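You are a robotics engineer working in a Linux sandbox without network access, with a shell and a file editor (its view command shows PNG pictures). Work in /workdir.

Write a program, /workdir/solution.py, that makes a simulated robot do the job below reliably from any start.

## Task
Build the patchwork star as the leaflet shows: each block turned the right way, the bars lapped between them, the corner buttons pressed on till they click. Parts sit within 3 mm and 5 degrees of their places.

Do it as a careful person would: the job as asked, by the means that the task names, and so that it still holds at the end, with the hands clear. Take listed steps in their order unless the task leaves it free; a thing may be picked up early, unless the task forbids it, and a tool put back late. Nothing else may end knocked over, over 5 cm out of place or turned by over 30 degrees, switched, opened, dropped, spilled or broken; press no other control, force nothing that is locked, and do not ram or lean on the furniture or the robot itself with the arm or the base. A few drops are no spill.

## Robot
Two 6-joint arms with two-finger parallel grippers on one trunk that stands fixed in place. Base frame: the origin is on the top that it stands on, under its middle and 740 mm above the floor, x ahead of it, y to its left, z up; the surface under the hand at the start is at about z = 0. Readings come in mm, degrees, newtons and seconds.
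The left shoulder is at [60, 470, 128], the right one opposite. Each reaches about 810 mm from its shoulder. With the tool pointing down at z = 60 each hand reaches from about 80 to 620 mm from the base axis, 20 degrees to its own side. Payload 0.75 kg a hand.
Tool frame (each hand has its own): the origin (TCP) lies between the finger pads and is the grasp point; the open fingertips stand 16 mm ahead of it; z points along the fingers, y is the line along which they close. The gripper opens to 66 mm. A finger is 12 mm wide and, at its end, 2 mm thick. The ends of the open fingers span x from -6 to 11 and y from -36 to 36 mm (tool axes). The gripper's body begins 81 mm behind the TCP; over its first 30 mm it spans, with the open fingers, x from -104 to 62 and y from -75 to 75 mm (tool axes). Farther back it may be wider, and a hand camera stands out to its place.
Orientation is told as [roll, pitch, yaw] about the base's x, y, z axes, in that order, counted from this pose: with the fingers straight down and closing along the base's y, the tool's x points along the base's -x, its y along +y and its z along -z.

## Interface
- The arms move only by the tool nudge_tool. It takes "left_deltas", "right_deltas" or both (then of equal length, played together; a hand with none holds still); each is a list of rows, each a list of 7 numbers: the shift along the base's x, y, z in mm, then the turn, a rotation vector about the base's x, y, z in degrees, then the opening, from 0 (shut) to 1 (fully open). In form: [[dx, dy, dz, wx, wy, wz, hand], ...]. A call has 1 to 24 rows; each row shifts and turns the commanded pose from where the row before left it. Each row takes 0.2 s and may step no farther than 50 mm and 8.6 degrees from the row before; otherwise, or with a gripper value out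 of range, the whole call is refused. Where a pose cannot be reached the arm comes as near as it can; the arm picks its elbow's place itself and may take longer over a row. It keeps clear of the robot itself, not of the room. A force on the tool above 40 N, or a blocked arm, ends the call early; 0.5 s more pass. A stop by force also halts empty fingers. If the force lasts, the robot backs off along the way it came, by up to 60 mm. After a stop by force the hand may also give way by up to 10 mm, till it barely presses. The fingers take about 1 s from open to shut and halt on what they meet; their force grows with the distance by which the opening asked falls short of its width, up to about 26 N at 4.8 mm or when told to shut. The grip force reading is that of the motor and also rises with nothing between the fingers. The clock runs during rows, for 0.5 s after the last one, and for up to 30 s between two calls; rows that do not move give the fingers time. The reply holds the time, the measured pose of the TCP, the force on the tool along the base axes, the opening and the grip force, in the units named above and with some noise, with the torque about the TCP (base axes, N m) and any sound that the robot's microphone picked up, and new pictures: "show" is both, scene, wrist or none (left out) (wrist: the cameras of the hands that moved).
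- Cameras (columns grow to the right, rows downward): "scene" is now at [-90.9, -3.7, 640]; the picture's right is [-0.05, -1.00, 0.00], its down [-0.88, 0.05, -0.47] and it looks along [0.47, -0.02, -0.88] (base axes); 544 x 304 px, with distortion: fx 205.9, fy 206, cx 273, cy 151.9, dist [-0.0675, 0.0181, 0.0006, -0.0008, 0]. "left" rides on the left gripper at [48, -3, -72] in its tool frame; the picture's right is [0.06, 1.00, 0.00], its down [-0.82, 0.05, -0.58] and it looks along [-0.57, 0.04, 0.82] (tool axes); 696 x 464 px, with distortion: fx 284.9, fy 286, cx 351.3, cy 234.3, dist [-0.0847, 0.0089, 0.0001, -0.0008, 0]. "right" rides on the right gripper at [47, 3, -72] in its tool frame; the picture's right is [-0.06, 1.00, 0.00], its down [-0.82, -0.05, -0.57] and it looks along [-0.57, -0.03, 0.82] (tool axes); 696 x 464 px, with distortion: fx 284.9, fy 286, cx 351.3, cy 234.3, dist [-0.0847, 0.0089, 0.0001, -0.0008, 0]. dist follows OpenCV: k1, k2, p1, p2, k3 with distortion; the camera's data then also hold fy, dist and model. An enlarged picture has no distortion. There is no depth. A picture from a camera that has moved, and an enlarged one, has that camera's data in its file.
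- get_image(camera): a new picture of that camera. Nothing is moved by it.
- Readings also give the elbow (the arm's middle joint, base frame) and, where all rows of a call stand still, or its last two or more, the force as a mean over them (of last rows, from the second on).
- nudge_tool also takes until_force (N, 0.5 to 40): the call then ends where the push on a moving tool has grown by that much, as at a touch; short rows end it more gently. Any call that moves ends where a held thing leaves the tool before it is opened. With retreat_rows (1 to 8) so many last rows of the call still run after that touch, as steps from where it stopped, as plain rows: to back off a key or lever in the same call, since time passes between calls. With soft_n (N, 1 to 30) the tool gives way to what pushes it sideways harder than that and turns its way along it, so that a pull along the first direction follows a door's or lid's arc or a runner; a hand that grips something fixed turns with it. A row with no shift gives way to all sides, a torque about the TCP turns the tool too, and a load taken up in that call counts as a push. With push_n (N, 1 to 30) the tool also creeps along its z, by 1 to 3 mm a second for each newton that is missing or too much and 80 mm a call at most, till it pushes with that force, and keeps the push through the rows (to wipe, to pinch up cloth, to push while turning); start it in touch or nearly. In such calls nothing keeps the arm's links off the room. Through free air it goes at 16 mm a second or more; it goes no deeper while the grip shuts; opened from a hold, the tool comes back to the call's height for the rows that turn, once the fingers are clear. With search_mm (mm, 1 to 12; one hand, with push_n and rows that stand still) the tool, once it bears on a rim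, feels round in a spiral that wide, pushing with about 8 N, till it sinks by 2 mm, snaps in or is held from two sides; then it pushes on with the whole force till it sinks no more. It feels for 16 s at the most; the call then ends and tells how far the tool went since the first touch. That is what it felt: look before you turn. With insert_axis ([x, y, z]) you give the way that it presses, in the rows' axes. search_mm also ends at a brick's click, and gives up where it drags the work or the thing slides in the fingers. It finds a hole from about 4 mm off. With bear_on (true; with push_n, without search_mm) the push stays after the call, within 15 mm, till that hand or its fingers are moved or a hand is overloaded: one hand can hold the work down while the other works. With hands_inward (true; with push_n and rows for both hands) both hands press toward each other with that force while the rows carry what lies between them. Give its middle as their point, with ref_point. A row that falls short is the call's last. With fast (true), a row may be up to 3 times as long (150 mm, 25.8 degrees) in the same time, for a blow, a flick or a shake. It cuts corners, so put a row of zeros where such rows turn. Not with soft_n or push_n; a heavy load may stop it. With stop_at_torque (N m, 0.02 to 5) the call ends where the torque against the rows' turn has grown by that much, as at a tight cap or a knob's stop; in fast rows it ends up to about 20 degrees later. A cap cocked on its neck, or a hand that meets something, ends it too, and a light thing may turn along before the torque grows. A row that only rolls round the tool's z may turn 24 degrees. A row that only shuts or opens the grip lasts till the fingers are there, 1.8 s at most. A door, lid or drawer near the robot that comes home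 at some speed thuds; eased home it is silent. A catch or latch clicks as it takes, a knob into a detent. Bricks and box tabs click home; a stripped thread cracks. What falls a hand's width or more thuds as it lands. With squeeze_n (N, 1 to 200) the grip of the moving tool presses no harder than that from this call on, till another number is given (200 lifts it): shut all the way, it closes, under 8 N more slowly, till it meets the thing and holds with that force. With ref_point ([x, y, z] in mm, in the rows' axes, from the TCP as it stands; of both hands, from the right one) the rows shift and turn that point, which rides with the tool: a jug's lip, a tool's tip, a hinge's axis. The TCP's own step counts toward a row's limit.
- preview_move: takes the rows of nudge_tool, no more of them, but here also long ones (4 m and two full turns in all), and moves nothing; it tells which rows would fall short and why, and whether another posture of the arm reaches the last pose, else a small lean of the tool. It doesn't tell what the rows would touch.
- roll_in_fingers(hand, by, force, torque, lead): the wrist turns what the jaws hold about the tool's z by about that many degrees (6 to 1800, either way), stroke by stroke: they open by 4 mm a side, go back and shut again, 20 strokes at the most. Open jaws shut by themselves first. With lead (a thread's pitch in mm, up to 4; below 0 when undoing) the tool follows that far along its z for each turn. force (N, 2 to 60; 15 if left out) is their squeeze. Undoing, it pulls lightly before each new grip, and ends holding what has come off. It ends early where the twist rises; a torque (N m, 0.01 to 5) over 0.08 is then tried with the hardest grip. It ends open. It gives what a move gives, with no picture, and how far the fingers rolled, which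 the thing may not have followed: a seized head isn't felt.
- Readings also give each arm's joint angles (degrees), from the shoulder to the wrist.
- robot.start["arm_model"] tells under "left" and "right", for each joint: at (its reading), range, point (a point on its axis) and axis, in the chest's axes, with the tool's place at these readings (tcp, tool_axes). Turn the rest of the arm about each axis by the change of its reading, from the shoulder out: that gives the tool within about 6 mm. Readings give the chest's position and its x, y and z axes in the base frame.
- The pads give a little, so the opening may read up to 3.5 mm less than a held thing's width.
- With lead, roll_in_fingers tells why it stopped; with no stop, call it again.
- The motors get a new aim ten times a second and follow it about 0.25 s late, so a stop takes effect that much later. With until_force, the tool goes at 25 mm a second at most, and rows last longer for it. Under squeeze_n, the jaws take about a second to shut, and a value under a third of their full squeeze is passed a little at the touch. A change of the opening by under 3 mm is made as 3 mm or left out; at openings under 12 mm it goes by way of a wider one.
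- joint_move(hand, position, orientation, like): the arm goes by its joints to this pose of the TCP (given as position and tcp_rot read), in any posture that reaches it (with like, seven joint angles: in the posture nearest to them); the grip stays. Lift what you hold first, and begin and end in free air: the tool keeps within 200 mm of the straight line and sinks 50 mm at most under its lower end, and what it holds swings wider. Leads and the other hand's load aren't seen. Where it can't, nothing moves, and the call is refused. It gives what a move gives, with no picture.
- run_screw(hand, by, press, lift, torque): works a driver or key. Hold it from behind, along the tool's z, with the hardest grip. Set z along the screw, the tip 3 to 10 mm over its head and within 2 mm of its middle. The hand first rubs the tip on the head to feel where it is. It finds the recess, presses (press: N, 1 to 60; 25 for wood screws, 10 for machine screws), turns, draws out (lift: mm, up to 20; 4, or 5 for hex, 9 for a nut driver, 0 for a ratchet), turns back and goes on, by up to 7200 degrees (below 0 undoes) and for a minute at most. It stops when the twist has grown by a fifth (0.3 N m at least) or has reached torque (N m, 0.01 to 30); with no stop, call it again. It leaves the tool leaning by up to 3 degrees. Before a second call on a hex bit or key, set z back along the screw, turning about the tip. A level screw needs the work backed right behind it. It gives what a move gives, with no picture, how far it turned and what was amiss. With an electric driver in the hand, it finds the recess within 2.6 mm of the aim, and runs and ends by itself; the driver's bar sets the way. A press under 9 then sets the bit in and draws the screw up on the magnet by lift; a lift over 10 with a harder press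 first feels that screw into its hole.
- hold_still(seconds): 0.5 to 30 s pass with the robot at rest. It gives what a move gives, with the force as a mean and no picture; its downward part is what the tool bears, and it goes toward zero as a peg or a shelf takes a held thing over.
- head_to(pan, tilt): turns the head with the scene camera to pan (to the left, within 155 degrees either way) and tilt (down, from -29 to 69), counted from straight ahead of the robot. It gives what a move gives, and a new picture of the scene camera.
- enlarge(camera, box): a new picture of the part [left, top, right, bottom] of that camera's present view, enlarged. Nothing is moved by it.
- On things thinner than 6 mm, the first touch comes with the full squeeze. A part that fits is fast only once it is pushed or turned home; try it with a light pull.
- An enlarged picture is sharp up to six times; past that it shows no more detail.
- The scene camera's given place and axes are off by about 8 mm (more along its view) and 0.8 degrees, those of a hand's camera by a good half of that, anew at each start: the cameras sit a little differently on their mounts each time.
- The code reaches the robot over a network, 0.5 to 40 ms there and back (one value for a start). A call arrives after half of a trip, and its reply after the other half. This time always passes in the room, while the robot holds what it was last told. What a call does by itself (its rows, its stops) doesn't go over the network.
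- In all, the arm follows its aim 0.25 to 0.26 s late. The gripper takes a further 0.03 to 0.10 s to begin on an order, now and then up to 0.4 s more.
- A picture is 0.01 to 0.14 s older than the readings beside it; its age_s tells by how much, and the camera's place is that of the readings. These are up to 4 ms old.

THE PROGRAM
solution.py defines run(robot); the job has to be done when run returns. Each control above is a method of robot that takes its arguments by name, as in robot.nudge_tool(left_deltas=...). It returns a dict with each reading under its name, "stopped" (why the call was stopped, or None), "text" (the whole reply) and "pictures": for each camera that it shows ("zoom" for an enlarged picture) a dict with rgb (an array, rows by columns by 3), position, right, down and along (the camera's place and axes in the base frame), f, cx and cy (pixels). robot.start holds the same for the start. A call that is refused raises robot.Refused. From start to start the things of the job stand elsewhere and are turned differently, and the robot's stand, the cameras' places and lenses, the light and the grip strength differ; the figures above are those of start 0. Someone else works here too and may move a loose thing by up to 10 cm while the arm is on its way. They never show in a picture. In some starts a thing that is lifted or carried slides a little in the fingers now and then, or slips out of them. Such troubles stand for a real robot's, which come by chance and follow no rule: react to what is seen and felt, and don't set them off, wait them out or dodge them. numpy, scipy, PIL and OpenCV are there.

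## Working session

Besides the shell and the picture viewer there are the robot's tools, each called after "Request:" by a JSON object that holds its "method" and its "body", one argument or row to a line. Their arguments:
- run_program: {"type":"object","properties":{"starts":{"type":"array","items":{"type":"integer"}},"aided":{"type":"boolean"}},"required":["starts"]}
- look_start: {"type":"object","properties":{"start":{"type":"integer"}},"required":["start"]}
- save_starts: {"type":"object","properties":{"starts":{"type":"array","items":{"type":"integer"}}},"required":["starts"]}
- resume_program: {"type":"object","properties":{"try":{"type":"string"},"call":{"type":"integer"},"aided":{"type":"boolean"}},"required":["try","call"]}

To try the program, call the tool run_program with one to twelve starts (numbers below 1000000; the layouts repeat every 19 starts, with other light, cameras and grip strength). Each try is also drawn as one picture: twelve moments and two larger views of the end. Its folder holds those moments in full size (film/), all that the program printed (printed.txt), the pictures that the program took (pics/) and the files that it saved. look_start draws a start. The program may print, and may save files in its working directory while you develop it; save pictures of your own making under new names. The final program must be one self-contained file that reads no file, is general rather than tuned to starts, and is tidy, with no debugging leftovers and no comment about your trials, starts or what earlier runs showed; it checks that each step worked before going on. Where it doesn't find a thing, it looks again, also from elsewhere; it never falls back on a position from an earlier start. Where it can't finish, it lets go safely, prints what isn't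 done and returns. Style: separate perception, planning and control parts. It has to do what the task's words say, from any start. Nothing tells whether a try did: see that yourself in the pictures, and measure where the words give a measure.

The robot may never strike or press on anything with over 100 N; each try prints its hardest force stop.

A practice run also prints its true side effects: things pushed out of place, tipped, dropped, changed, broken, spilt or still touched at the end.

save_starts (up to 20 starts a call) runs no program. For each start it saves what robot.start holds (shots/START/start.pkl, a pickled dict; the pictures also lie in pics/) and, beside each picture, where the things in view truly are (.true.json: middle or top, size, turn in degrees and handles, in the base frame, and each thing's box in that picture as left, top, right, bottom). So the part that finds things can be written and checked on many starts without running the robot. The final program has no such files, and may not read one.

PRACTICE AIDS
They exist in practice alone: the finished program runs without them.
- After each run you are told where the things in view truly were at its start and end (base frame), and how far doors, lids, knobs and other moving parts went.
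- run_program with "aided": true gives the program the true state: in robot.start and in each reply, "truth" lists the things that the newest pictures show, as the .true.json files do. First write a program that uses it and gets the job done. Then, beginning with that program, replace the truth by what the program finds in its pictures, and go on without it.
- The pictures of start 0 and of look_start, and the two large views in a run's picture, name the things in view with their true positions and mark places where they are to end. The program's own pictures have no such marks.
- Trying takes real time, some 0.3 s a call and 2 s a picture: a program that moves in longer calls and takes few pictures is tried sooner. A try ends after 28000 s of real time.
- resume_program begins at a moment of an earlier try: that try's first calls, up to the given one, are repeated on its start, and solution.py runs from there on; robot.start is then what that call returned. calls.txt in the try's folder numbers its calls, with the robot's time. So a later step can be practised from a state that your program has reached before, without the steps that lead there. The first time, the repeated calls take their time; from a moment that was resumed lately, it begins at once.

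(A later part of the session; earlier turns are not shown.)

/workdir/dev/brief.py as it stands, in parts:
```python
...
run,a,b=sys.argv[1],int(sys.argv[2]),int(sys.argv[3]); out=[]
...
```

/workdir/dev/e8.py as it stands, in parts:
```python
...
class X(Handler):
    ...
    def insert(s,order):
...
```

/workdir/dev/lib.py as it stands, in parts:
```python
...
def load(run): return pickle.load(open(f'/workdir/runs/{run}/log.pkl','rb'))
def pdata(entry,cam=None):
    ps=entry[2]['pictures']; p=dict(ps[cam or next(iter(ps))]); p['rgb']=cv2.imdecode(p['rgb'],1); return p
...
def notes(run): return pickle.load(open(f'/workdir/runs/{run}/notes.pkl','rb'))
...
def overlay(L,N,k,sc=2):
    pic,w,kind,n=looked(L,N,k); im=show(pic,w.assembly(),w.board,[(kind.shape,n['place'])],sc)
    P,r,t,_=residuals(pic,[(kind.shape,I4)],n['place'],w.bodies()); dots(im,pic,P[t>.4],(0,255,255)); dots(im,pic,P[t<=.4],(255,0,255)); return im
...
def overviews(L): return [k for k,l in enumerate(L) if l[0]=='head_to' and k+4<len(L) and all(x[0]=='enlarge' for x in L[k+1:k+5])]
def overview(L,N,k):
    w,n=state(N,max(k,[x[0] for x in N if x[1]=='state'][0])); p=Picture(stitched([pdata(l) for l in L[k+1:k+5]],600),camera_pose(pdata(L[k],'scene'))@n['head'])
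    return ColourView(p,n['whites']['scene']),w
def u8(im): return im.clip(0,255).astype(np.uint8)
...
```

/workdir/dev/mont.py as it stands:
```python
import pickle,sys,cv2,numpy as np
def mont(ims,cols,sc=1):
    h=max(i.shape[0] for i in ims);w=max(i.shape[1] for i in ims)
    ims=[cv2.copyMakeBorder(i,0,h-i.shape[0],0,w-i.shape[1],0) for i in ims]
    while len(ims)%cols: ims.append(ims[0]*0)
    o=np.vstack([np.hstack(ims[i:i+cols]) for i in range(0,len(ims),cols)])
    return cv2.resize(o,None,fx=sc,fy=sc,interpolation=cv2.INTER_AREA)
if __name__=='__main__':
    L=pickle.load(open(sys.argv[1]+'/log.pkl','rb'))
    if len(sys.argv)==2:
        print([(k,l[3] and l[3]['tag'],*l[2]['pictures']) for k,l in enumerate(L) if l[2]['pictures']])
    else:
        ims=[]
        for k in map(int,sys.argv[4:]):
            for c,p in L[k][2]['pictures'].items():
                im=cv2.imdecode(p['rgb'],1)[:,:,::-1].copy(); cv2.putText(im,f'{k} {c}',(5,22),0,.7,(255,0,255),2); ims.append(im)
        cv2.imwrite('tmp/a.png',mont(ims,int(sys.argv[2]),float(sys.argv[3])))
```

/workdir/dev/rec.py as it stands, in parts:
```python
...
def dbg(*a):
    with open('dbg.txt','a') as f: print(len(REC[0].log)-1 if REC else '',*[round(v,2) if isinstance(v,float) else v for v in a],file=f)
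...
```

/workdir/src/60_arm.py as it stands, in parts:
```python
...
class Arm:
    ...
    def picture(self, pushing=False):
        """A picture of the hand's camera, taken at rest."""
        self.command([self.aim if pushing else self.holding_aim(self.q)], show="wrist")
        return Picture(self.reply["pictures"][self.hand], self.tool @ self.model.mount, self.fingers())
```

```bash
cd /workdir; ls dev tmp runs | head -150; cat dev/lib.py
```

```text
dev:
brief.py
build.sh
calls.py
e1.py
e2.py
e3.py
e4.py
e5.py
e6.py
e7.py
e8.py
e9.py
kin.py
lib.py
mont.py
ov.py
plot.py
rec.py
seg.sh
sum.py
tries.py
trk.py
x2.py
xlib.py

runs:
002_start1
003_start0
004_start0
005_start0
005_start1
005_start10
005_start7
006_start0
007_start0
007_start1
007_start7
008_start0
008_start1
008_start2
008_start3
008_start4
008_start5
008_start6
008_start7
008_start8
008_start9
009_start0
009_start1
009_start2
010_start0
010_start1
010_start10
010_start11
010_start12
010_start13
010_start14
010_start15
010_start16
010_start17
010_start18
010_start5
011_start0
011_start1
011_start12
011_start5
012_start0
012_start1
012_start12
012_start5
013_start100
013_start101
013_start102
013_start103
013_start104
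013_start105
013_start106
013_start107
014_start108
014_start109
014_start110
014_start111
014_start112
014_start113
014_start114
014_start115
014_start116
014_start117
014_start118
014_start119

tmp:
a.png
along.py
along2.py
an1.py
an10.py
an11.py
an12.py
an13.py
an14.py
an15.py
an16.py
an17.py
an18.py
an19.py
an2.py
an20.py
an21.py
an22.py
an23.py
an3.py
an4.py
an5.py
an6.py
an7.py
an8.py
an9.py
b.png
c.png
cal.pkl
cal1.py
cal2.py
cal3.py
calviews.pkl
col1.py
d18.py
det1.py
det2.py
det2b.py
drops.py
fing.py
fit1.py
fit2.py
fit3.py
fit4.py
gain.py
geo1.py
k.py
m.py
o1.txt
o2.txt
plan.py
plan1.py
prof.py
q.py
ramp.pkl
s100.py
scenes0.png
import pickle,sys,glob,time,types
import numpy as np, cv2
src=''.join(open(f).read() for f in sorted(glob.glob('/workdir/src/*.py')))
exec(compile(src,'src','exec'),globals())
sys.path.insert(0,'/workdir/dev')
from mont import mont
np.set_printoptions(suppress=True,precision=2,linewidth=200)
def load(run): return pickle.load(open(f'/workdir/runs/{run}/log.pkl','rb'))
def pdata(entry,cam=None):
    ps=entry[2]['pictures']; p=dict(ps[cam or next(iter(ps))]); p['rgb']=cv2.imdecode(p['rgb'],1); return p
def canvas(pic,sc=1): return cv2.resize(pic.rgb[:,:,::-1],None,fx=sc,fy=sc,interpolation=cv2.INTER_CUBIC)
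def dots(im,pic,P,col=(255,0,0),r=None):
    r=r or max(.9,im.shape[1]/pic.size[0]*.3)
    sc=im.shape[1]/pic.size[0]
    for u in pic.project(P):
        if abs(u).max()<5000:
            p=((u+.5)*sc-.5)*16; cv2.circle(im,(int(p[0]),int(p[1])),int(r*16),col,-1,cv2.LINE_AA,4)
    return im
def shade(im,pic):
    sc=im.shape[1]/pic.size[0]
    for h in pic.shadows:
        s=np.vstack([np.linspace(a,b,60) for a,b in zip(h,np.roll(h,-1,0))]); dots(im,pic,carry(pic.place,np.c_[s,np.ones(len(s))]*50),(0,255,0),.7)
    return im
I4=np.eye(4)
def calib(st):
    x,M,B=pickle.load(open('/workdir/tmp/cal.pkl','rb'))[st]; return x,M,B
def handpic(L,k,h,cal,cam=None):
    x,M,B=cal; K=Kinematics(L[0][2],h); o=x[12*HANDS.index(h):][:12]; r=L[k][2]
    T=K.forward(K.read(r,h)+o[:6]); C=T@M[h]@twist_pose(o[6:])
    return Picture(pdata(L[k],cam),C,[carry(T,c) for s in(-1,1) for c in finger_corners(r[h+'_finger_gap'],s)]),T
def residuals(pic,pieces,place,others=()):
    P,Tn=visible_edges(pic,pieces,place,others); px=pic.project(P); al=pic.project(P+.1*Tn)-px; n=al[:,::-1]*(-1,1)/np.linalg.norm(al,axis=1,keepdims=True)
    f,s=pic.edges_across(px,n,3); v=s*np.exp(-.5*(f/1.2)**2); t=v.sum(1)
    return P,(v*f).sum(1)/(t+1e-9),t/(t+.2),n
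def show(pic,pieces,place,others=(),sc=2,im=None):
    P,r,w,n=residuals(pic,pieces,place,others); im=shade(canvas(pic,sc),pic) if im is None else im
    dots(im,pic,P[w>.4],(255,0,0)); dots(im,pic,P[w<=.4],(0,0,255)); return im
PAL=np.zeros((2100,3),np.uint8)
for n_,c_ in dict(grey=(110,110,110),cream=(255,255,255),board=(150,220,240),light=(0,140,255),dark=(20,50,110),red=(0,0,230),teal=(160,160,0),yellow=(0,240,240)).items(): PAL[colour_bits(n_)]=c_
def scene(run,n=0):
    L=load(run); E=[l for l in L[1:] if l[0]=='enlarge'][4*n:4*n+4]; d=[pdata(l) for l in E]
    return L,Picture(stitched(d,620),camera_pose(d[0]))
def truth_pose(t,dyaw=0): return level_pose(*t['centre'][:2],0,t['yaw']+dyaw)
KINDS={k.name:k for k in (TEAL,RED,YELLOW,LIGHT,DARK,BUTTON)}
def notes(run): return pickle.load(open(f'/workdir/runs/{run}/notes.pkl','rb'))
def looked(L,N,k):
    n=[x[2] for x in N if x[0]==k and x[1] in('look','check','hover')][0]; h=n['hand']
    pic=Picture(pdata(L[k],h),n['cam'],[carry(n['tool'],c) for s in(-1,1) for c in finger_corners(L[k][2][h+'_finger_gap'],s)])
    w=World(board=n['board'])
    for s,f in zip(w.slots,n['filled']): s.filled=f
    return pic,w,KINDS[n['kind']],n
def overlay(L,N,k,sc=2):
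    pic,w,kind,n=looked(L,N,k); im=show(pic,w.assembly(),w.board,[(kind.shape,n['place'])],sc)
    P,r,t,_=residuals(pic,[(kind.shape,I4)],n['place'],w.bodies()); dots(im,pic,P[t>.4],(0,255,255)); dots(im,pic,P[t<=.4],(255,0,255)); return im
def state(N,k):
    n=[x[2] for x in N if x[0]<=k and x[1]=='state'][-1]; w=World(board=n['board'])
    for s,f in zip(w.slots,n['filled']): s.filled=f
    w.parts=[Part(KINDS[a],T) for a,T in n['parts']]; w.fixtures=[(Shape(b,step=100),T) for b,T in n['fixtures']]
    return w,n
def overviews(L): return [k for k,l in enumerate(L) if l[0]=='head_to' and k+4<len(L) and all(x[0]=='enlarge' for x in L[k+1:k+5])]
def overview(L,N,k):
    w,n=state(N,max(k,[x[0] for x in N if x[1]=='state'][0])); p=Picture(stitched([pdata(l) for l in L[k+1:k+5]],600),camera_pose(pdata(L[k],'scene'))@n['head'])
    return ColourView(p,n['whites']['scene']),w
def u8(im): return im.clip(0,255).astype(np.uint8)
def armmodel(L,N,h):
    n=[x[2] for x in N if x[1]=='state'][0]; m=ArmModel.__new__(ArmModel); m.kinematics=Kinematics(L[0][2],h); m.rated_mount=n['mounts'][h]; m.errors=n['errors'][h]; return m
def tool_at(L,m,k,h): return m.tool(m.kinematics.read(L[k][2],h))
def moves(run):
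    out=[]
    for l in open(f'/workdir/runs/{run}/dbg.txt'):
        w=l.split()
        if w[1]=='MOVE': out.append(dict(k=int(w[0]),hand=w[2],kind=w[3],lean=int(w[-3]),reach=int(w[-1]),ev=[]))
        elif out: out[-1]['ev'].append((int(w[0]),w[1]))
    return out
```

```bash
cd /workdir && cat dev/sum.py dev/tries.py dev/brief.py dev/ov.py dev/mont.py dev/calls.py dev/seg.sh; python3 dev/sum.py 014; ls runs/014_start112 runs/014_start112/film | head -40
```

```text
import sys,re,glob
for d in sorted(glob.glob(f'/workdir/runs/{sys.argv[1]}_start*'),key=lambda s:int(s.split('start')[1])):
    try: lines=open(d+'/dbg.txt').read().split('\n')
    except FileNotFoundError: continue
    out=[]; 
    for l in lines:
        k=l.split(' ')[0]
        if ' RESULT ' in l:
            n=l.split()[2][0].upper() if 'button' not in l else 'o'; t=l.split()[-1]
            out.append(n+(f'{t}@{k}' if t!='1' else ''))
        elif 'SETBACK' in l: out.append(f'[{k}:'+re.sub(r'the |arm was stopped: stopped in row \d+ \(\w+ hand\)|; the com.*|\(the read.*','',l.split('SETBACK ')[1])[:48]+']')
        elif ' down ' in l: out.append('~')
        elif ' press ' in l and (not out or out[-1][0]!='P'): out.append(f'P@{k}')
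    print(d.split('start')[1],' '.join(out))
import sys,re,glob,numpy as np
def nums(l): return [float(x) for x in re.findall(r'-?\d+\.?\d*',' '.join(re.findall(r'\[(.*?)\]',l)))]
rows=[]
for d in sorted(glob.glob(f'/workdir/runs/{sys.argv[1]}_start*')):
    cur=None; done=False
    for l in open(d+'/dbg.txt'):
        w=l.split()
        if w[1]=='MOVE':
            cur=dict(st=d.split('start')[1],hand=w[2],kind=w[3],slot=nums(l)[2:4],lean=int(w[-3]),reach=int(w[-1]),att=[],ok=False,k=w[0])
            if cur['slot']: rows.append(cur)
        elif cur is None: continue
        elif w[1]=='ready': cur['att'].append([('ready',w[0],nums(l))])
        elif w[1] in('tap','sink') and cur['att']: cur['att'][-1].append((w[1],w[0],nums(l)))
        elif w[1]=='RESULT': cur['ok']=True
        elif w[1]=='SETBACK' and 'does not sit' in l: break
for r in rows:
    if r['kind'] in sys.argv[2:] and r['att']:
        s=f"{r['st']} @{r['k']} {r['hand'][0]} {r['kind']} {r['slot']} lean {r['lean']} reach {r['reach']} n={len(r['att'])}"
        for a in r['att'][:len(r['att'])-r['ok']]:
            n=a[-1][2]; s+=f" | {n[0]:.1f},{n[1]:.1f},{n[3]:.1f} h{n[2]:.0f}"
        print(s)
import sys,re
run,a,b=sys.argv[1],int(sys.argv[2]),int(sys.argv[3]); out=[]
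for l in open(f'/workdir/runs/{run}/dbg.txt'):
    w=l.split()
    if not a<=int(w[0])<=b or w[1]=='board': continue
    g=[[float(x) for x in s.split()] for s in re.findall(r'\[([-\d\s.e+]*)\]',l)]
    f=lambda v:','.join('%.1f'%x for x in v)
    if w[1] in('held',): out.append(f"{w[0]} held {w[2]} {f([g[0][i] for i in(0,2,4)])}")
    elif w[1]=='head': out.append(f"head {w[3]}/{w[4]} {f([g[0][i] for i in(0,2,4)])}")
    elif w[1] in('look','ready','tap','sink','down'): out.append(f"{w[1]} {f(g[0][:3])} F{g[1][2]:.0f}")
    else: out.append(re.sub(r'\s+',' ',l.strip())[:90])
print(' | '.join(out))
import sys; sys.path.insert(0,'/workdir/dev')
from lib import *
L=load(sys.argv[1]); N=notes(sys.argv[1])
cv2.imwrite('tmp/a.png',mont([overlay(L,N,int(k)) for k in sys.argv[4:]],int(sys.argv[2]),float(sys.argv[3])))
import pickle,sys,cv2,numpy as np
def mont(ims,cols,sc=1):
    h=max(i.shape[0] for i in ims);w=max(i.shape[1] for i in ims)
    ims=[cv2.copyMakeBorder(i,0,h-i.shape[0],0,w-i.shape[1],0) for i in ims]
    while len(ims)%cols: ims.append(ims[0]*0)
    o=np.vstack([np.hstack(ims[i:i+cols]) for i in range(0,len(ims),cols)])
    return cv2.resize(o,None,fx=sc,fy=sc,interpolation=cv2.INTER_AREA)
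if __name__=='__main__':
    L=pickle.load(open(sys.argv[1]+'/log.pkl','rb'))
    if len(sys.argv)==2:
        print([(k,l[3] and l[3]['tag'],*l[2]['pictures']) for k,l in enumerate(L) if l[2]['pictures']])
    else:
        ims=[]
        for k in map(int,sys.argv[4:]):
            for c,p in L[k][2]['pictures'].items():
                im=cv2.imdecode(p['rgb'],1)[:,:,::-1].copy(); cv2.putText(im,f'{k} {c}',(5,22),0,.7,(255,0,255),2); ims.append(im)
        cv2.imwrite('tmp/a.png',mont(ims,int(sys.argv[2]),float(sys.argv[3])))
import sys; sys.path.insert(0,'/workdir/dev'); from lib import *
L=load(sys.argv[1])
for k in range(int(sys.argv[2]),int(sys.argv[3])+1):
    n,kw,r,_=L[k]; h=[x for x in HANDS if x+'_deltas' in kw]
    if not h: print(k,n); continue
    h=h[0]; rows=np.array(kw[h+'_deltas'])
    print(k,h[0],len(rows),'sum',rows[:,:6].sum(0).round(1),'op',rows[-1,6].round(2),'pos',r[h+'_position'],'rot',r[h+'_tcp_rot'],'F',r[h+'_force'],'gap',r[h+'_finger_gap'],'q',np.array(r[h+'_joint angles']).round().astype(int),r.get('heard',''),(r['stopped'] or '')[:70],*r['pictures'])
#!/bin/bash
# seg.sh RUN from to [all]
awk -v a=$2 -v b=$3 '$1>=a && $1<=b' /workdir/runs/$1/dbg.txt | { if [ -z "$4" ]; then grep -v '  held\|  board'; else cat; fi; } | sed 's/  */ /g' | cut -c1-130
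108 T R R T [155:yellow block is not where it was] Y T ~ R R2@288 ~ T L L ~ L D D2@518 ~ D ~ D2@641 o2@678 o o o
109 T R T R2@151 Y T R ~ R ~ T L ~ L ~ [403:light bar is not where it was] [420:left : held thing left tool] L D [607:dark bar does not go in] ~ D ~ D ~ [879:dark bar does not go in] ~ D4@978 o [1015:button is not where it was] o o o
110 T R T R Y R T T ~ R2@300 L2@336 L ~ [387:light bar is not where it was] L D D ~ D2@540 ~ D6@656 o o o o
111 Y T2@107 R ~ T ~ R ~ R ~ T ~ [378:right : force on tool passed its limit at 47 N ] ~ [389:something lies where red block was to be put dow] ~ [401:something lies where red block was to be put dow] [412:right : force on tool passed its limit at 45 N ] ~ [423:something lies where red block was to be put dow] [434:right : force on tool passed its limit at 49 N ] [443:red block sits badly in fingers] [452:red block sits badly in fingers] [463:right : force on tool passed its limit at 50 N ] [472:red block sits badly in fingers] [483:right : force on tool passed its limit at 48 N ] [494:right : force on tool passed its limit at 46 N ] [503:red block sits badly in fingers] [514:right : force on tool passed its limit at 46 N ]
112 T R [98:red block is not where it was] R T Y T2@203 R R ~ T L L ~ L [404:right : held thing left tool]
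113 Y T R R ~ T ~ R ~ T [287:red block is not where it was] ~ R [353:left : held thing left tool] T L L L [484:right : held thing left tool] D D D ~ [617:left : held thing left tool]
114 T R R T [152:yellow block is not where it was] Y ~ T ~ R ~ T R2@348 [362:right : held thing left tool] L L L D D D [559:right : held thing left tool] ~ [703:dark bar does not go in] ~ D5@800 o2@836 o o o
115 T R R T Y T R ~ R ~ T L L L D2@430 D D2@508 ~ D o o o o
116 [62:left : held thing left tool]
117 T T Y ~ T ~ R ~ R ~ R ~ R ~ T L2@407 L3@459 L3@506 D D [688:dark bar does not go in] ~ D D4@812 o o o o
118 T R R T Y T R R ~ T L L L D D ~ D P@470 [499:dark bar does not sit in its place]
119 T R R Y T2@173 T R2@231 R T [303:right : held thing left tool]
runs/014_start112:
calls.txt
dbg.txt
film
film.png
log.pkl
notes.pkl
pics
printed.txt
solution.py

runs/014_start112/film:
00_0s.png
01_36s.png
02_62s.png
03_95s.png
04_137s.png
05_172s.png
06_244s.png
07_301s.png
08_421s.png
09_580s.png
10_626s.png
11_634s.png
```

View /workdir/start0/pics/000_scene.png

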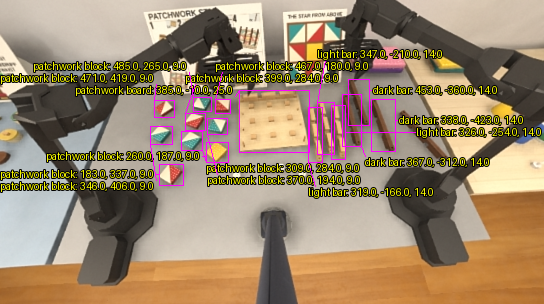

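```bash
cd /workdir && cat > tmp/s1.py <<'E'
import sys; sys.path.insert(0,'/workdir/dev')
from lib import *
ims=[]
for st in (112,113,116,119):
    L=load(f'014_start{st}'); N=notes(f'014_start{st}')
    ov=overviews(L); v,w=overview(L,N,ov[-3]); ims.append(u8(v.picture.rgb[:,:,::-1]))
    print(st,ov[-3:],v.picture.size)
cv2.imwrite('tmp/a.png',mont(ims,2,0.9))
E
python3 tmp/s1.py; cat runs/014_start112/printed.txt | tail -30; ls runs/014_start112/pics | tail -5
```

```text
112 [407, 412, 417] [1111  599]
113 [620, 625, 630] [1113  601]
116 [67, 72, 77] [1118  602]
119 [306, 311, 316] [1114  601]
Setback: the red block is not where it was.
Setback: the right arm was stopped: stopped in row 19 (right hand): the held thing left the tool; the commanded pose is now the measured one.
Traceback (most recent call last):
  File "solution.py", line 1813, in run
    job.build()
    ~~~~~~~~~^^
  File "solution.py", line 1763, in build
    self.take_stock()
    ~~~~~~~~~~~~~~~^^
  File "solution.py", line 1798, in take_stock
    raise RuntimeError(f"lost {[kind.name for kind in self.world.missing()]}")
RuntimeError: lost ['dark bar']

8 open
real time 950
464_zoom.png
465_zoom.json
465_zoom.png
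466_zoom.json
466_zoom.png
```

View /workdir/tmp/a.png

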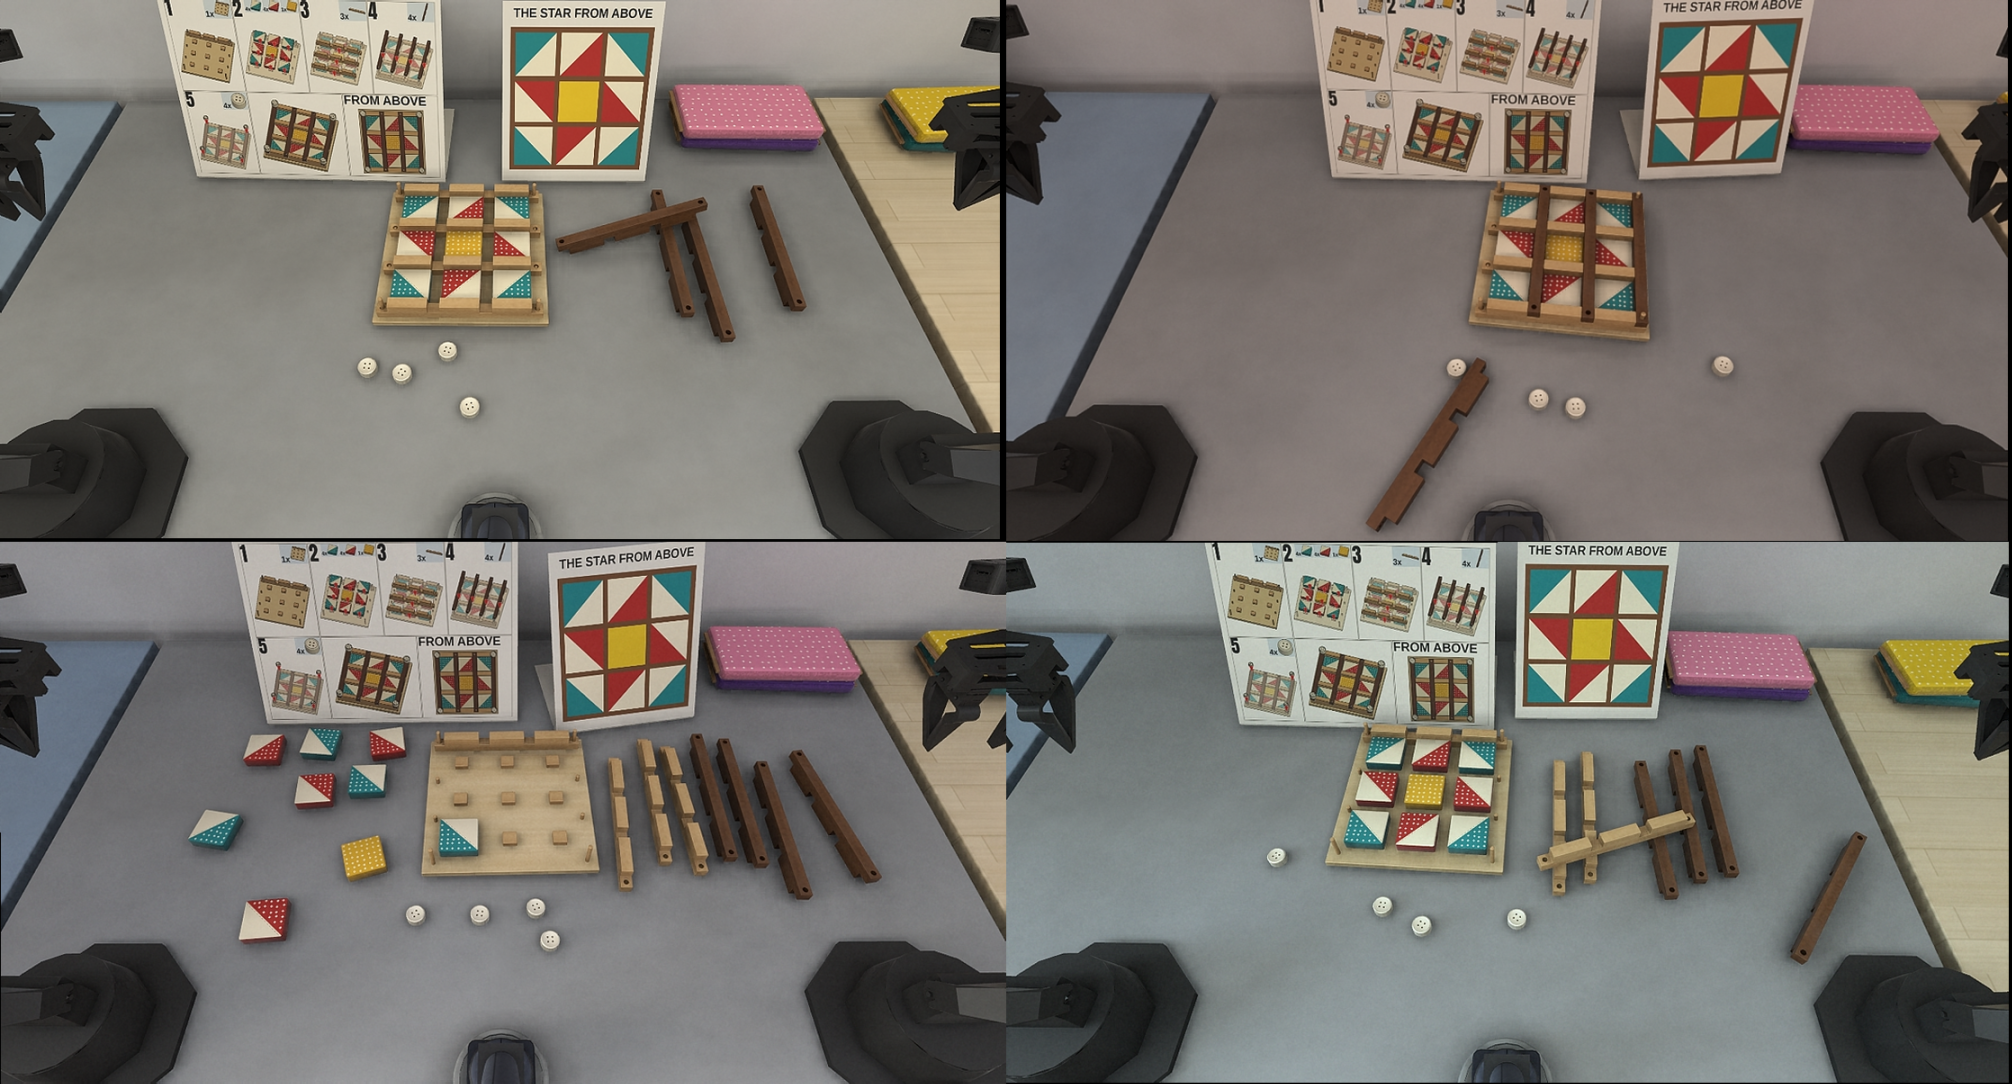

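```bash
cd /workdir && cat > tmp/s2.py <<'E'
import re,glob
import numpy as np
np.set_printoptions(suppress=True,precision=1,linewidth=200)
def nums(l): return [float(x) for x in re.findall(r'-?\d+\.?\d*(?:e[-+]?\d+)?',' '.join(re.findall(r'\[(.*?)\]',l)))]
stats={}
for d in sorted(glob.glob('/workdir/runs/01[34]_start*')):
    n=0
    for l in open(d+'/dbg.txt'):
        w=l.split()
        if w[1]=='MOVE': kind=w[3]; n=0; lean=w[-3]
        elif w[1]=='held':
            v=np.array(nums(l)); q=float(w[2]); 
            if '014' in d: stats.setdefault((kind,min(n,2)),[]).append(np.r_[q,v])
            if (np.abs(v[:3]).max()>4.2 or np.abs(v[3:]).max()>4 ) and n<2: print(d[-12:],w[0],kind,lean,n,q,v)
            n+=1
for k,v in sorted(stats.items()):
    v=np.array(v); print(k,len(v),'q',np.percentile(v[:,0],[0,10,50]).round(2).tolist(),'med',np.median(v[:,1:],0),'mad',np.percentile(abs(v[:,1:]-np.median(v[:,1:],0)),80,axis=0))
E
python3 tmp/s2.py
```

```text
013_start101 59 teal 12 0 0.87 [ 0.4 -1.3 -1.2 -7.  -0.9  0.7]
013_start102 233 red 24 1 0.89 [ 0.1  0.7 -6.5  0.   0.1 -0.2]
013_start102 301 teal 24 1 0.92 [-0.1 -0.3 -4.7  0.1 -0.  -0. ]
013_start103 813 button 12 1 0.84 [ 0.3 -2.1  1.5 -6.8 -1.5  0. ]
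013_start106 60 teal 12 1 0.9 [ 0.1 -0.  -6.5 -0.1  0.1  0.6]
013_start106 289 teal 12 1 0.98 [ 0.   0.1 -5.3  0.   0.1 -0.1]
013_start106 607 dark 10 1 1.0 [ 3.  -0.1 -7.2 -0.   1.8  0.6]
014_start108 139 teal 24 1 0.91 [-0.1 -0.3 -5.2  0.1 -0.1 -0.6]
014_start109 137 red 24 1 0.94 [ 0.1  0.4 -5.1 -0.1 -0.   0.1]
014_start109 214 red 24 1 0.99 [ 0.1 -0.1 -4.4 -0.   0.   0.1]
014_start109 280 teal 12 1 0.98 [ 1.   0.1 -5.4  0.4 -2.7 -0.2]
014_start109 298 teal 12 1 0.98 [ 0.1 -0.2 -5.4 -0.1  0.1  0.1]
014_start112 117 red 24 1 0.9 [-0.  -0.3 -5.2  0.1 -0.1 -0.4]
014_start112 218 red 24 1 0.97 [-0.1  0.1 -6.4 -0.1  0.2  0.1]
014_start114 110 red 24 1 0.99 [-0.   0.3 -5.2 -0.2  0.   0. ]
014_start114 193 teal 12 1 0.92 [-0.5  0.1 -5.  -0.1  0.3  0.1]
014_start114 284 teal 12 1 0.96 [ 0.1  0.1 -4.3 -0.2  0.4  0.1]
('button', 0) 24 q [0.73, 0.84, 0.91] med [-0.   0.   0.4 -0.  -0.   0. ] mad [0.6 0.8 0.6 0.1 0.  0. ]
('button', 1) 24 q [0.75, 0.82, 0.9] med [ 0. -0.  0. -0. -0.  0.] mad [0.1 0.1 0.2 0.  0.  0. ]
('button', 2) 26 q [0.79, 0.82, 0.9] med [ 0.  0. -0. -0. -0.  0.] mad [0.  0.  0.1 0.  0.  0. ]
('dark', 0) 47 q [0.89, 0.97, 1.0] med [ 0.  -0.1  0.8  0.   0.   0. ] mad [0.  0.8 1.1 0.  0.5 0.2]
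('dark', 1) 44 q [0.91, 0.97, 1.0] med [ 0. -0. -0.  0. -0.  0.] mad [0.  0.  0.5 0.  0.3 0.1]
('dark', 2) 369 q [0.88, 0.95, 0.99] med [ 0.  0. -0.  0.  0.  0.] mad [0.  0.1 1.  0.  0.7 0.1]
('light', 0) 33 q [0.86, 0.92, 0.99] med [ 0.1  0.3  0.9 -0.  -0.1  0. ] mad [0.4 1.  0.8 0.1 0.3 0.1]
('light', 1) 32 q [0.88, 0.94, 0.97] med [ 0.  0. -0. -0.  0.  0.] mad [0.3 0.1 0.2 0.1 0.1 0.1]
('light', 2) 101 q [0.87, 0.93, 0.97] med [ 0.  0. -0. -0.  0.  0.] mad [0.1 0.  0.1 0.1 0.2 0.1]
('red', 0) 58 q [0.74, 0.83, 0.96] med [-0.1 -0.1  0.7  0.   0.   0. ] mad [0.8 0.8 0.9 0.1 0.2 0.3]
('red', 1) 58 q [0.75, 0.83, 0.96] med [-0.  0. -0. -0.  0.  0.] mad [0.2 0.2 0.5 0.1 0.1 0.1]
('red', 2) 67 q [0.49, 0.53, 0.91] med [ 0.  0.  0. -0. -0.  0.] mad [0.3 0.1 0.5 0.1 0.1 0.1]
('teal', 0) 58 q [0.82, 0.83, 0.95] med [-0.  -0.1  0.6  0.   0.  -0. ] mad [0.8 0.6 1.  0.2 0.1 0.2]
('teal', 1) 58 q [0.8, 0.83, 0.96] med [ 0.  -0.1  0.  -0.   0.   0. ] mad [0.2 0.2 0.5 0.1 0.1 0.1]
('teal', 2) 46 q [0.81, 0.82, 0.95] med [ 0.  0.  0. -0.  0.  0.] mad [0.1 0.1 0.2 0.1 0.1 0.1]
('yellow', 0) 11 q [0.78, 0.78, 0.91] med [-0.1 -0.1  0.6 -0.  -0.1  0. ] mad [0.5 0.8 0.8 0.4 2.4 0.1]
('yellow', 1) 11 q [0.8, 0.83, 0.9] med [ 0.  -0.1 -0.1  0.   0.  -0. ] mad [0.4 0.3 0.6 0.3 0.1 0.2]
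('yellow', 2) 11 q [0.78, 0.8, 0.9] med [ 0.  -0.  -0.2 -0.  -0.  -0. ] mad [0.2 0.1 0.5 0.3 0.1 0.3]
```

```bash
cd /workdir && python3 dev/brief.py 014_start111 345 392; echo; python3 dev/calls.py 014_start111 358 378 | cut -c1-200; python3 - <<'E'
import sys; sys.path.insert(0,'/workdir/dev')
from lib import *
L=load('014_start111'); N=notes('014_start111')
ks=[x[0] for x in N if x[1]=='look' and 355<x[0]<380]; print(ks)
ims=[overlay(L,N,k)[300:928,350:1050] for k in ks[:2]]
k=[k for k in range(355,ks[0]) if 'right' in L[k][2]['pictures']][-1]; print(k)
ims=[cv2.resize(pdata(L[k],'right')['rgb'][:,:,::-1],None,fx=2,fy=2)[300:928,350:1050]]+ims
cv2.imwrite('tmp/a.png',mont(ims,3,0.9))
E
```

```text
347 held 0.93 0.0,0.1,-0.0 | look -1.4,-1.8,58.5 F-1 | 351 held 0.89 -4.2,6.5,-0.0 | look -0.5,3.5,25.0 F-1 | ready -0.1,0.7,14.5 F9 | 356 held 0.83 -1.5,2.4,-0.0 | look 1.2,-0.4,17.0 F-0 | ready -0.4,-1.2,17.1 F14 | 361 held 0.86 -0.9,1.4,0.0 | look -0.4,0.6,18.4 F4 | ready -0.5,0.2,18.3 F20 | 366 held 0.88 -0.1,0.0,0.0 | look 1.8,1.3,18.4 F5 | ready -1.3,-2.2,18.2 F32 | 371 held 0.79 0.6,-0.9,-0.0 | look -0.5,-2.5,17.6 F14 | ready -0.6,-2.5,17.3 F33 | 376 held 0.82 -2.0,3.1,0.0 | look 0.0,1.8,20.5 F15 | 378 SETBACK the right arm was stopped: stopped in row 1 (right hand): the force on the too | 387 held 0.55 0.0,0.2,0.1 | down -2.5,-0.2,11.8 F19 | 389 SETBACK something lies where the red block was to be put down

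358 r 1 sum [-1.8 -1.8 -8.3 -0.4  0.6  0.6] op 0.0 pos [439.7, -102.4, 40.5] rot [3.2, 14.7, 179.4] F [-4.7, -3.4, 13.6] gap 53.2 q [  49   35    0   76  -15   63 -124]  
359 r 1 sum [ 3.6  4.4 29.   1.5 -1.1 -0.2] op 0.0 pos [440.7, -103.3, 45.2] rot [3.5, 14.2, 179.5] F [-0.4, -0.2, -1.3] gap 53.2 q [  49   35    0   74  -14   64 -125]  
360 r 1 sum [ -7.7  -0.4 -10.3  -0.4  -0.    0.2] op 0.0 pos [439.0, -103.7, 40.9] rot [3.3, 14.5, 179.1] F [3.3, 2.9, 2.4] gap 53.2 q [  49   35    0   76  -15   63 -124]  
361 r 1 sum [ 1.9 -0.6 -5.2 -0.4  0.4 -0.2] op 0.0 pos [439.0, -103.7, 40.9] rot [3.2, 14.6, 179.2] F [0.5, -0.2, 3.8] gap 53.2 q [  49   35    0   76  -15   63 -124]   right
362 r 1 sum [ -5.4   0.4 -15.4  -0.7   1.1   0.1] op 0.0 pos [439.1, -103.6, 40.8] rot [3.1, 14.8, 178.8] F [-1.3, -3.5, 17.3] gap 53.2 q [  49   35    0   76  -15   63 -123]  
363 r 1 sum [-1.4  0.6 -6.6 -0.2  0.5  0.8] op 0.0 pos [439.0, -103.4, 40.7] rot [2.9, 15.1, 179.6] F [-2.3, -4.5, 19.9] gap 53.2 q [  49   35    0   77  -15   62 -124]  
364 r 1 sum [ 5.3 -0.7 11.1 -0.1  0.3 -0.9] op 0.0 pos [439.3, -103.0, 40.6] rot [3.4, 14.3, 179.7] F [-1.3, -2.4, 10.7] gap 53.2 q [  49   35    0   75  -15   63 -124]  
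365 r 1 sum [-6.2  1.2  7.9  0.7 -1.  -0.1] op 0.0 pos [437.1, -104.0, 40.6] rot [3.3, 14.2, 178.9] F [4.7, 2.9, 6.3] gap 53.2 q [  49   35    0   76  -15   63 -124]  
366 r 1 sum [ 1.5 -0.8 -4.9 -0.4  0.6 -0.2] op 0.0 pos [436.8, -104.2, 40.7] rot [3.4, 14.1, 178.9] F [-0.8, -1.3, 4.8] gap 53.2 q [  49   35    0   76  -15   64 -124]   right
367 r 1 sum [ 6.3  1.1 -9.6 -0.3 -0.1  0.4] op 0.0 pos [439.2, -101.8, 40.5] rot [3.3, 14.4, 178.7] F [-9.7, -8.6, 19.7] gap 53.2 q [  49   36    0   75  -15   64 -123]  
368 r 1 sum [ -2.8  -4.  -12.   -0.5   0.8   0.3] op 0.0 pos [439.9, -101.1, 40.4] rot [2.9, 14.8, 179.1] F [-8.3, -7.1, 32.0] gap 53.2 q [  49   35    0   75  -15   63 -124]  
369 r 1 sum [ 0.7  4.5 12.   0.1  0.1 -0.1] op 0.0 pos [440.4, -100.8, 40.6] rot [3.5, 14.1, 179.4] F [-4.7, -5.0, 16.5] gap 53.2 q [  49   36    0   74  -14   64 -124]  
370 r 1 sum [-5.4 -2.6  7.6  0.9 -1.2 -0.3] op 0.0 pos [439.6, -101.1, 40.5] rot [2.4, 15.1, 179.6] F [6.7, 4.7, 11.2] gap 53.2 q [  49   35    0   76  -15   62 -124]  
371 r 1 sum [ 2.4  0.2 -4.9 -0.1  0.2  0.1] op 0.0 pos [439.4, -101.3, 40.5] rot [2.4, 15.1, 179.5] F [1.1, 1.0, 14.0] gap 53.2 q [  49   35    0   76  -15   62 -124]   right
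372 r 1 sum [ 0.6 -4.1 -9.4 -1.4  1.5 -0.5] op 0.0 pos [439.7, -101.2, 40.5] rot [3.2, 14.5, 179.5] F [-0.8, -0.1, 18.3] gap 53.2 q [  49   35    0   75  -15   63 -124]  
373 r 1 sum [ -1.7  -5.3 -10.9  -0.6   0.2  -0.3] op 0.0 pos [439.7, -101.1, 40.4] rot [3.3, 14.8, 179.3] F [-4.3, -1.2, 33.1] gap 53.2 q [  49   35    0   75  -15   63 -124]  
374 r 1 sum [ 3.   4.6 27.8  1.6 -0.8  0.2] op 0.0 pos [438.7, -102.6, 40.6] rot [3.4, 14.0, 180.0] F [3.4, 3.5, 8.9] gap 53.2 q [  49   35    0   75  -14   64 -125]  
375 r 1 sum [-6.6 -1.3 -6.2 -0.5 -0.1 -0.3] op 0.0 pos [437.0, -104.1, 40.5] rot [3.2, 14.3, 179.4] F [6.5, 5.1, 11.0] gap 53.2 q [  49   35    0   76  -15   63 -124]  
376 r 1 sum [ 1.4 -0.8 -5.2 -0.3  0.5 -0.1] op 0.0 pos [436.9, -104.1, 40.5] rot [3.2, 14.4, 179.2] F [1.5, 2.0, 15.3] gap 53.2 q [  49   35    0   76  -15   63 -124]   right
377 r 1 sum [  0.3   6.3 -11.9  -0.1   0.2  -0.2] op 0.0 pos [437.5, -103.6, 40.6] rot [3.3, 14.2, 177.9] F [-12.2, -11.2, 27.4] gap 53.2 q [  49   35    0   75  -15   64 -123]  
378 r 1 sum [ -2.6  -1.6 -13.5  -0.8   0.3   1.6] op 0.0 pos [439.0, -101.5, 40.4] rot [3.2, 15.0, 178.5] F [-1.3, -0.3, 3.1] gap 53.2 q [  49   35    0   76  -15   63 -122]  stopped in row 1 (right h
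[356, 361, 366, 371, 376]Traceback (most recent call last):
  File "<stdin>", line 6, in <module>
IndexError: list index out of range
```

View /workdir/tmp/a.png

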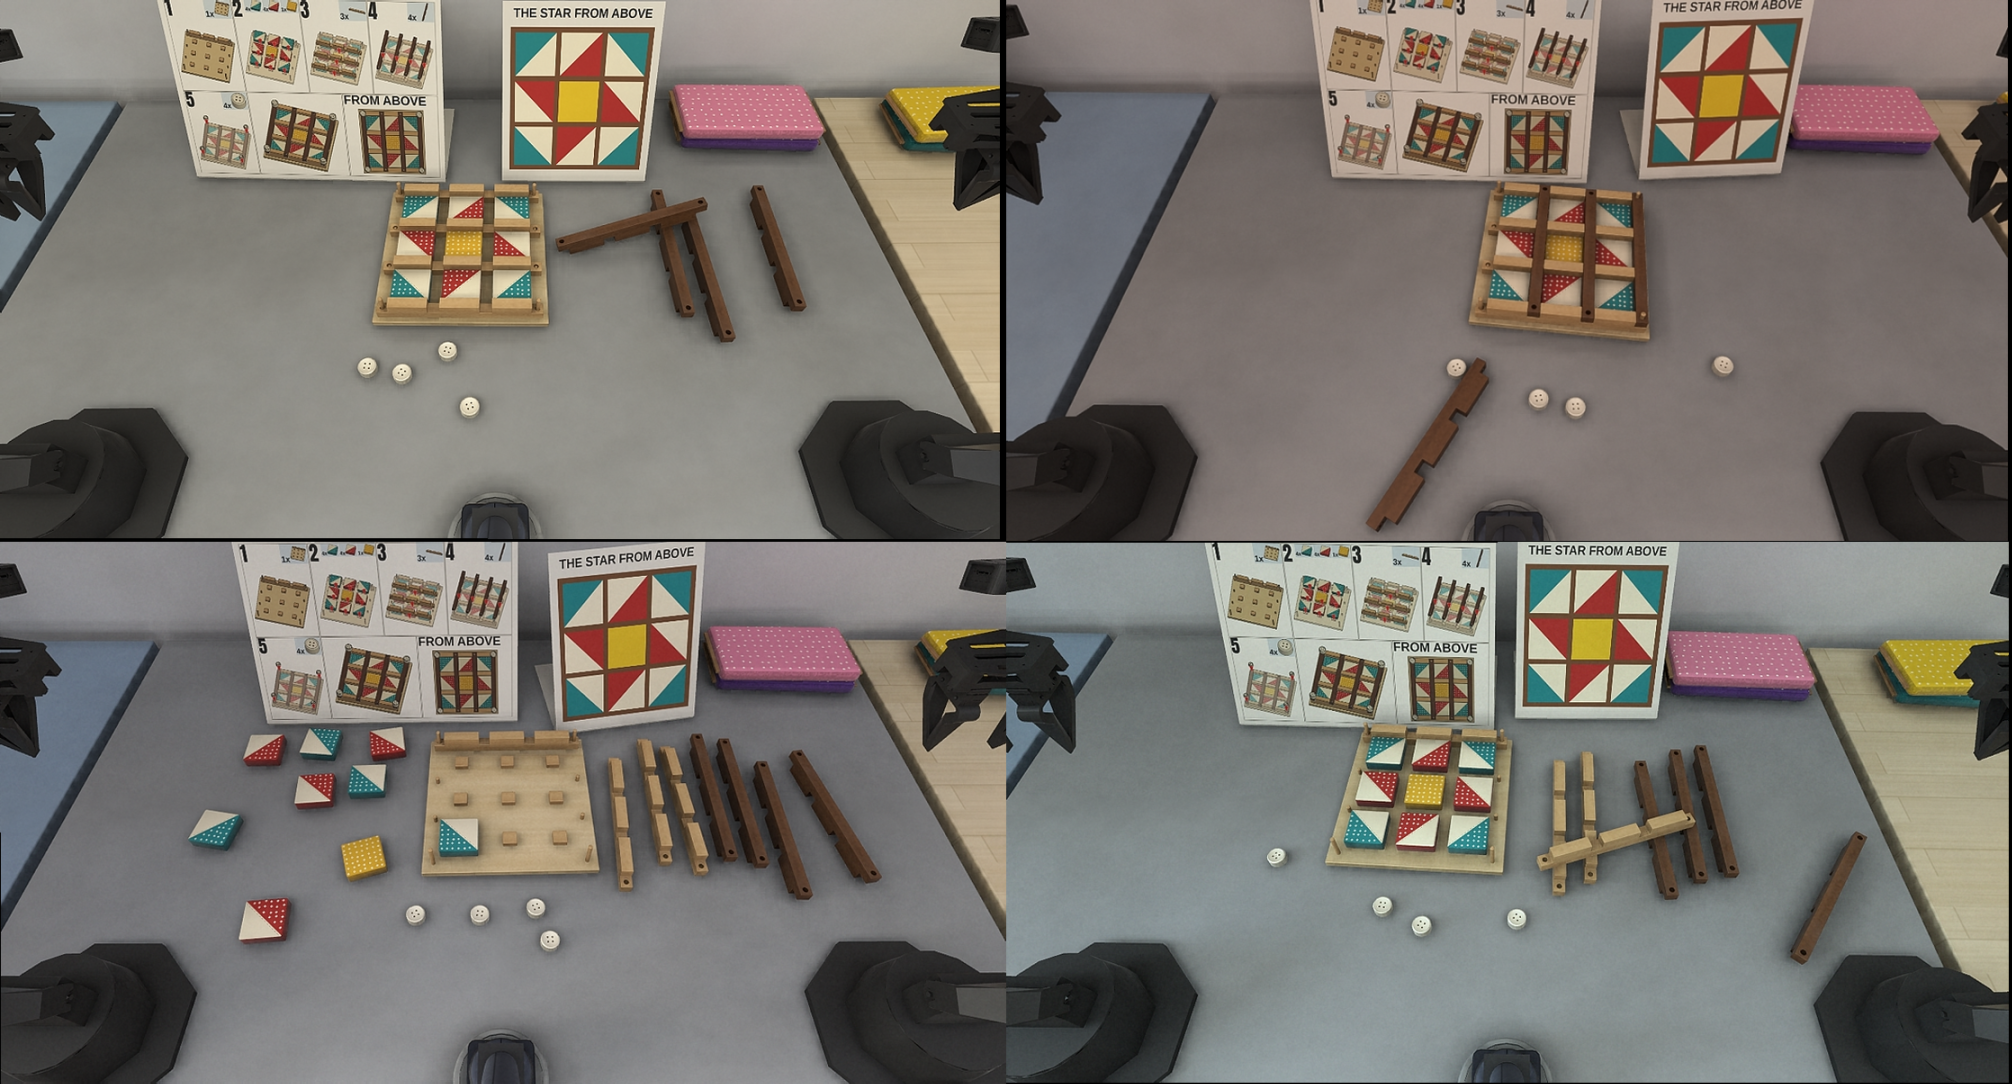

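```bash
cd /workdir && python3 - <<'E'
import sys; sys.path.insert(0,'/workdir/dev')
from lib import *
L=load('014_start111'); N=notes('014_start111')
ims=[overlay(L,N,k)[200:928,300:1100] for k in (347,351)]
ims+=[cv2.resize(pdata(L[k],'right')['rgb'][:,:,::-1],None,fx=2,fy=2)[200:928,300:1100] for k in (347,351)]
cv2.imwrite('tmp/a.png',mont(ims,2,0.8))
E
```

```text
(no output)
```

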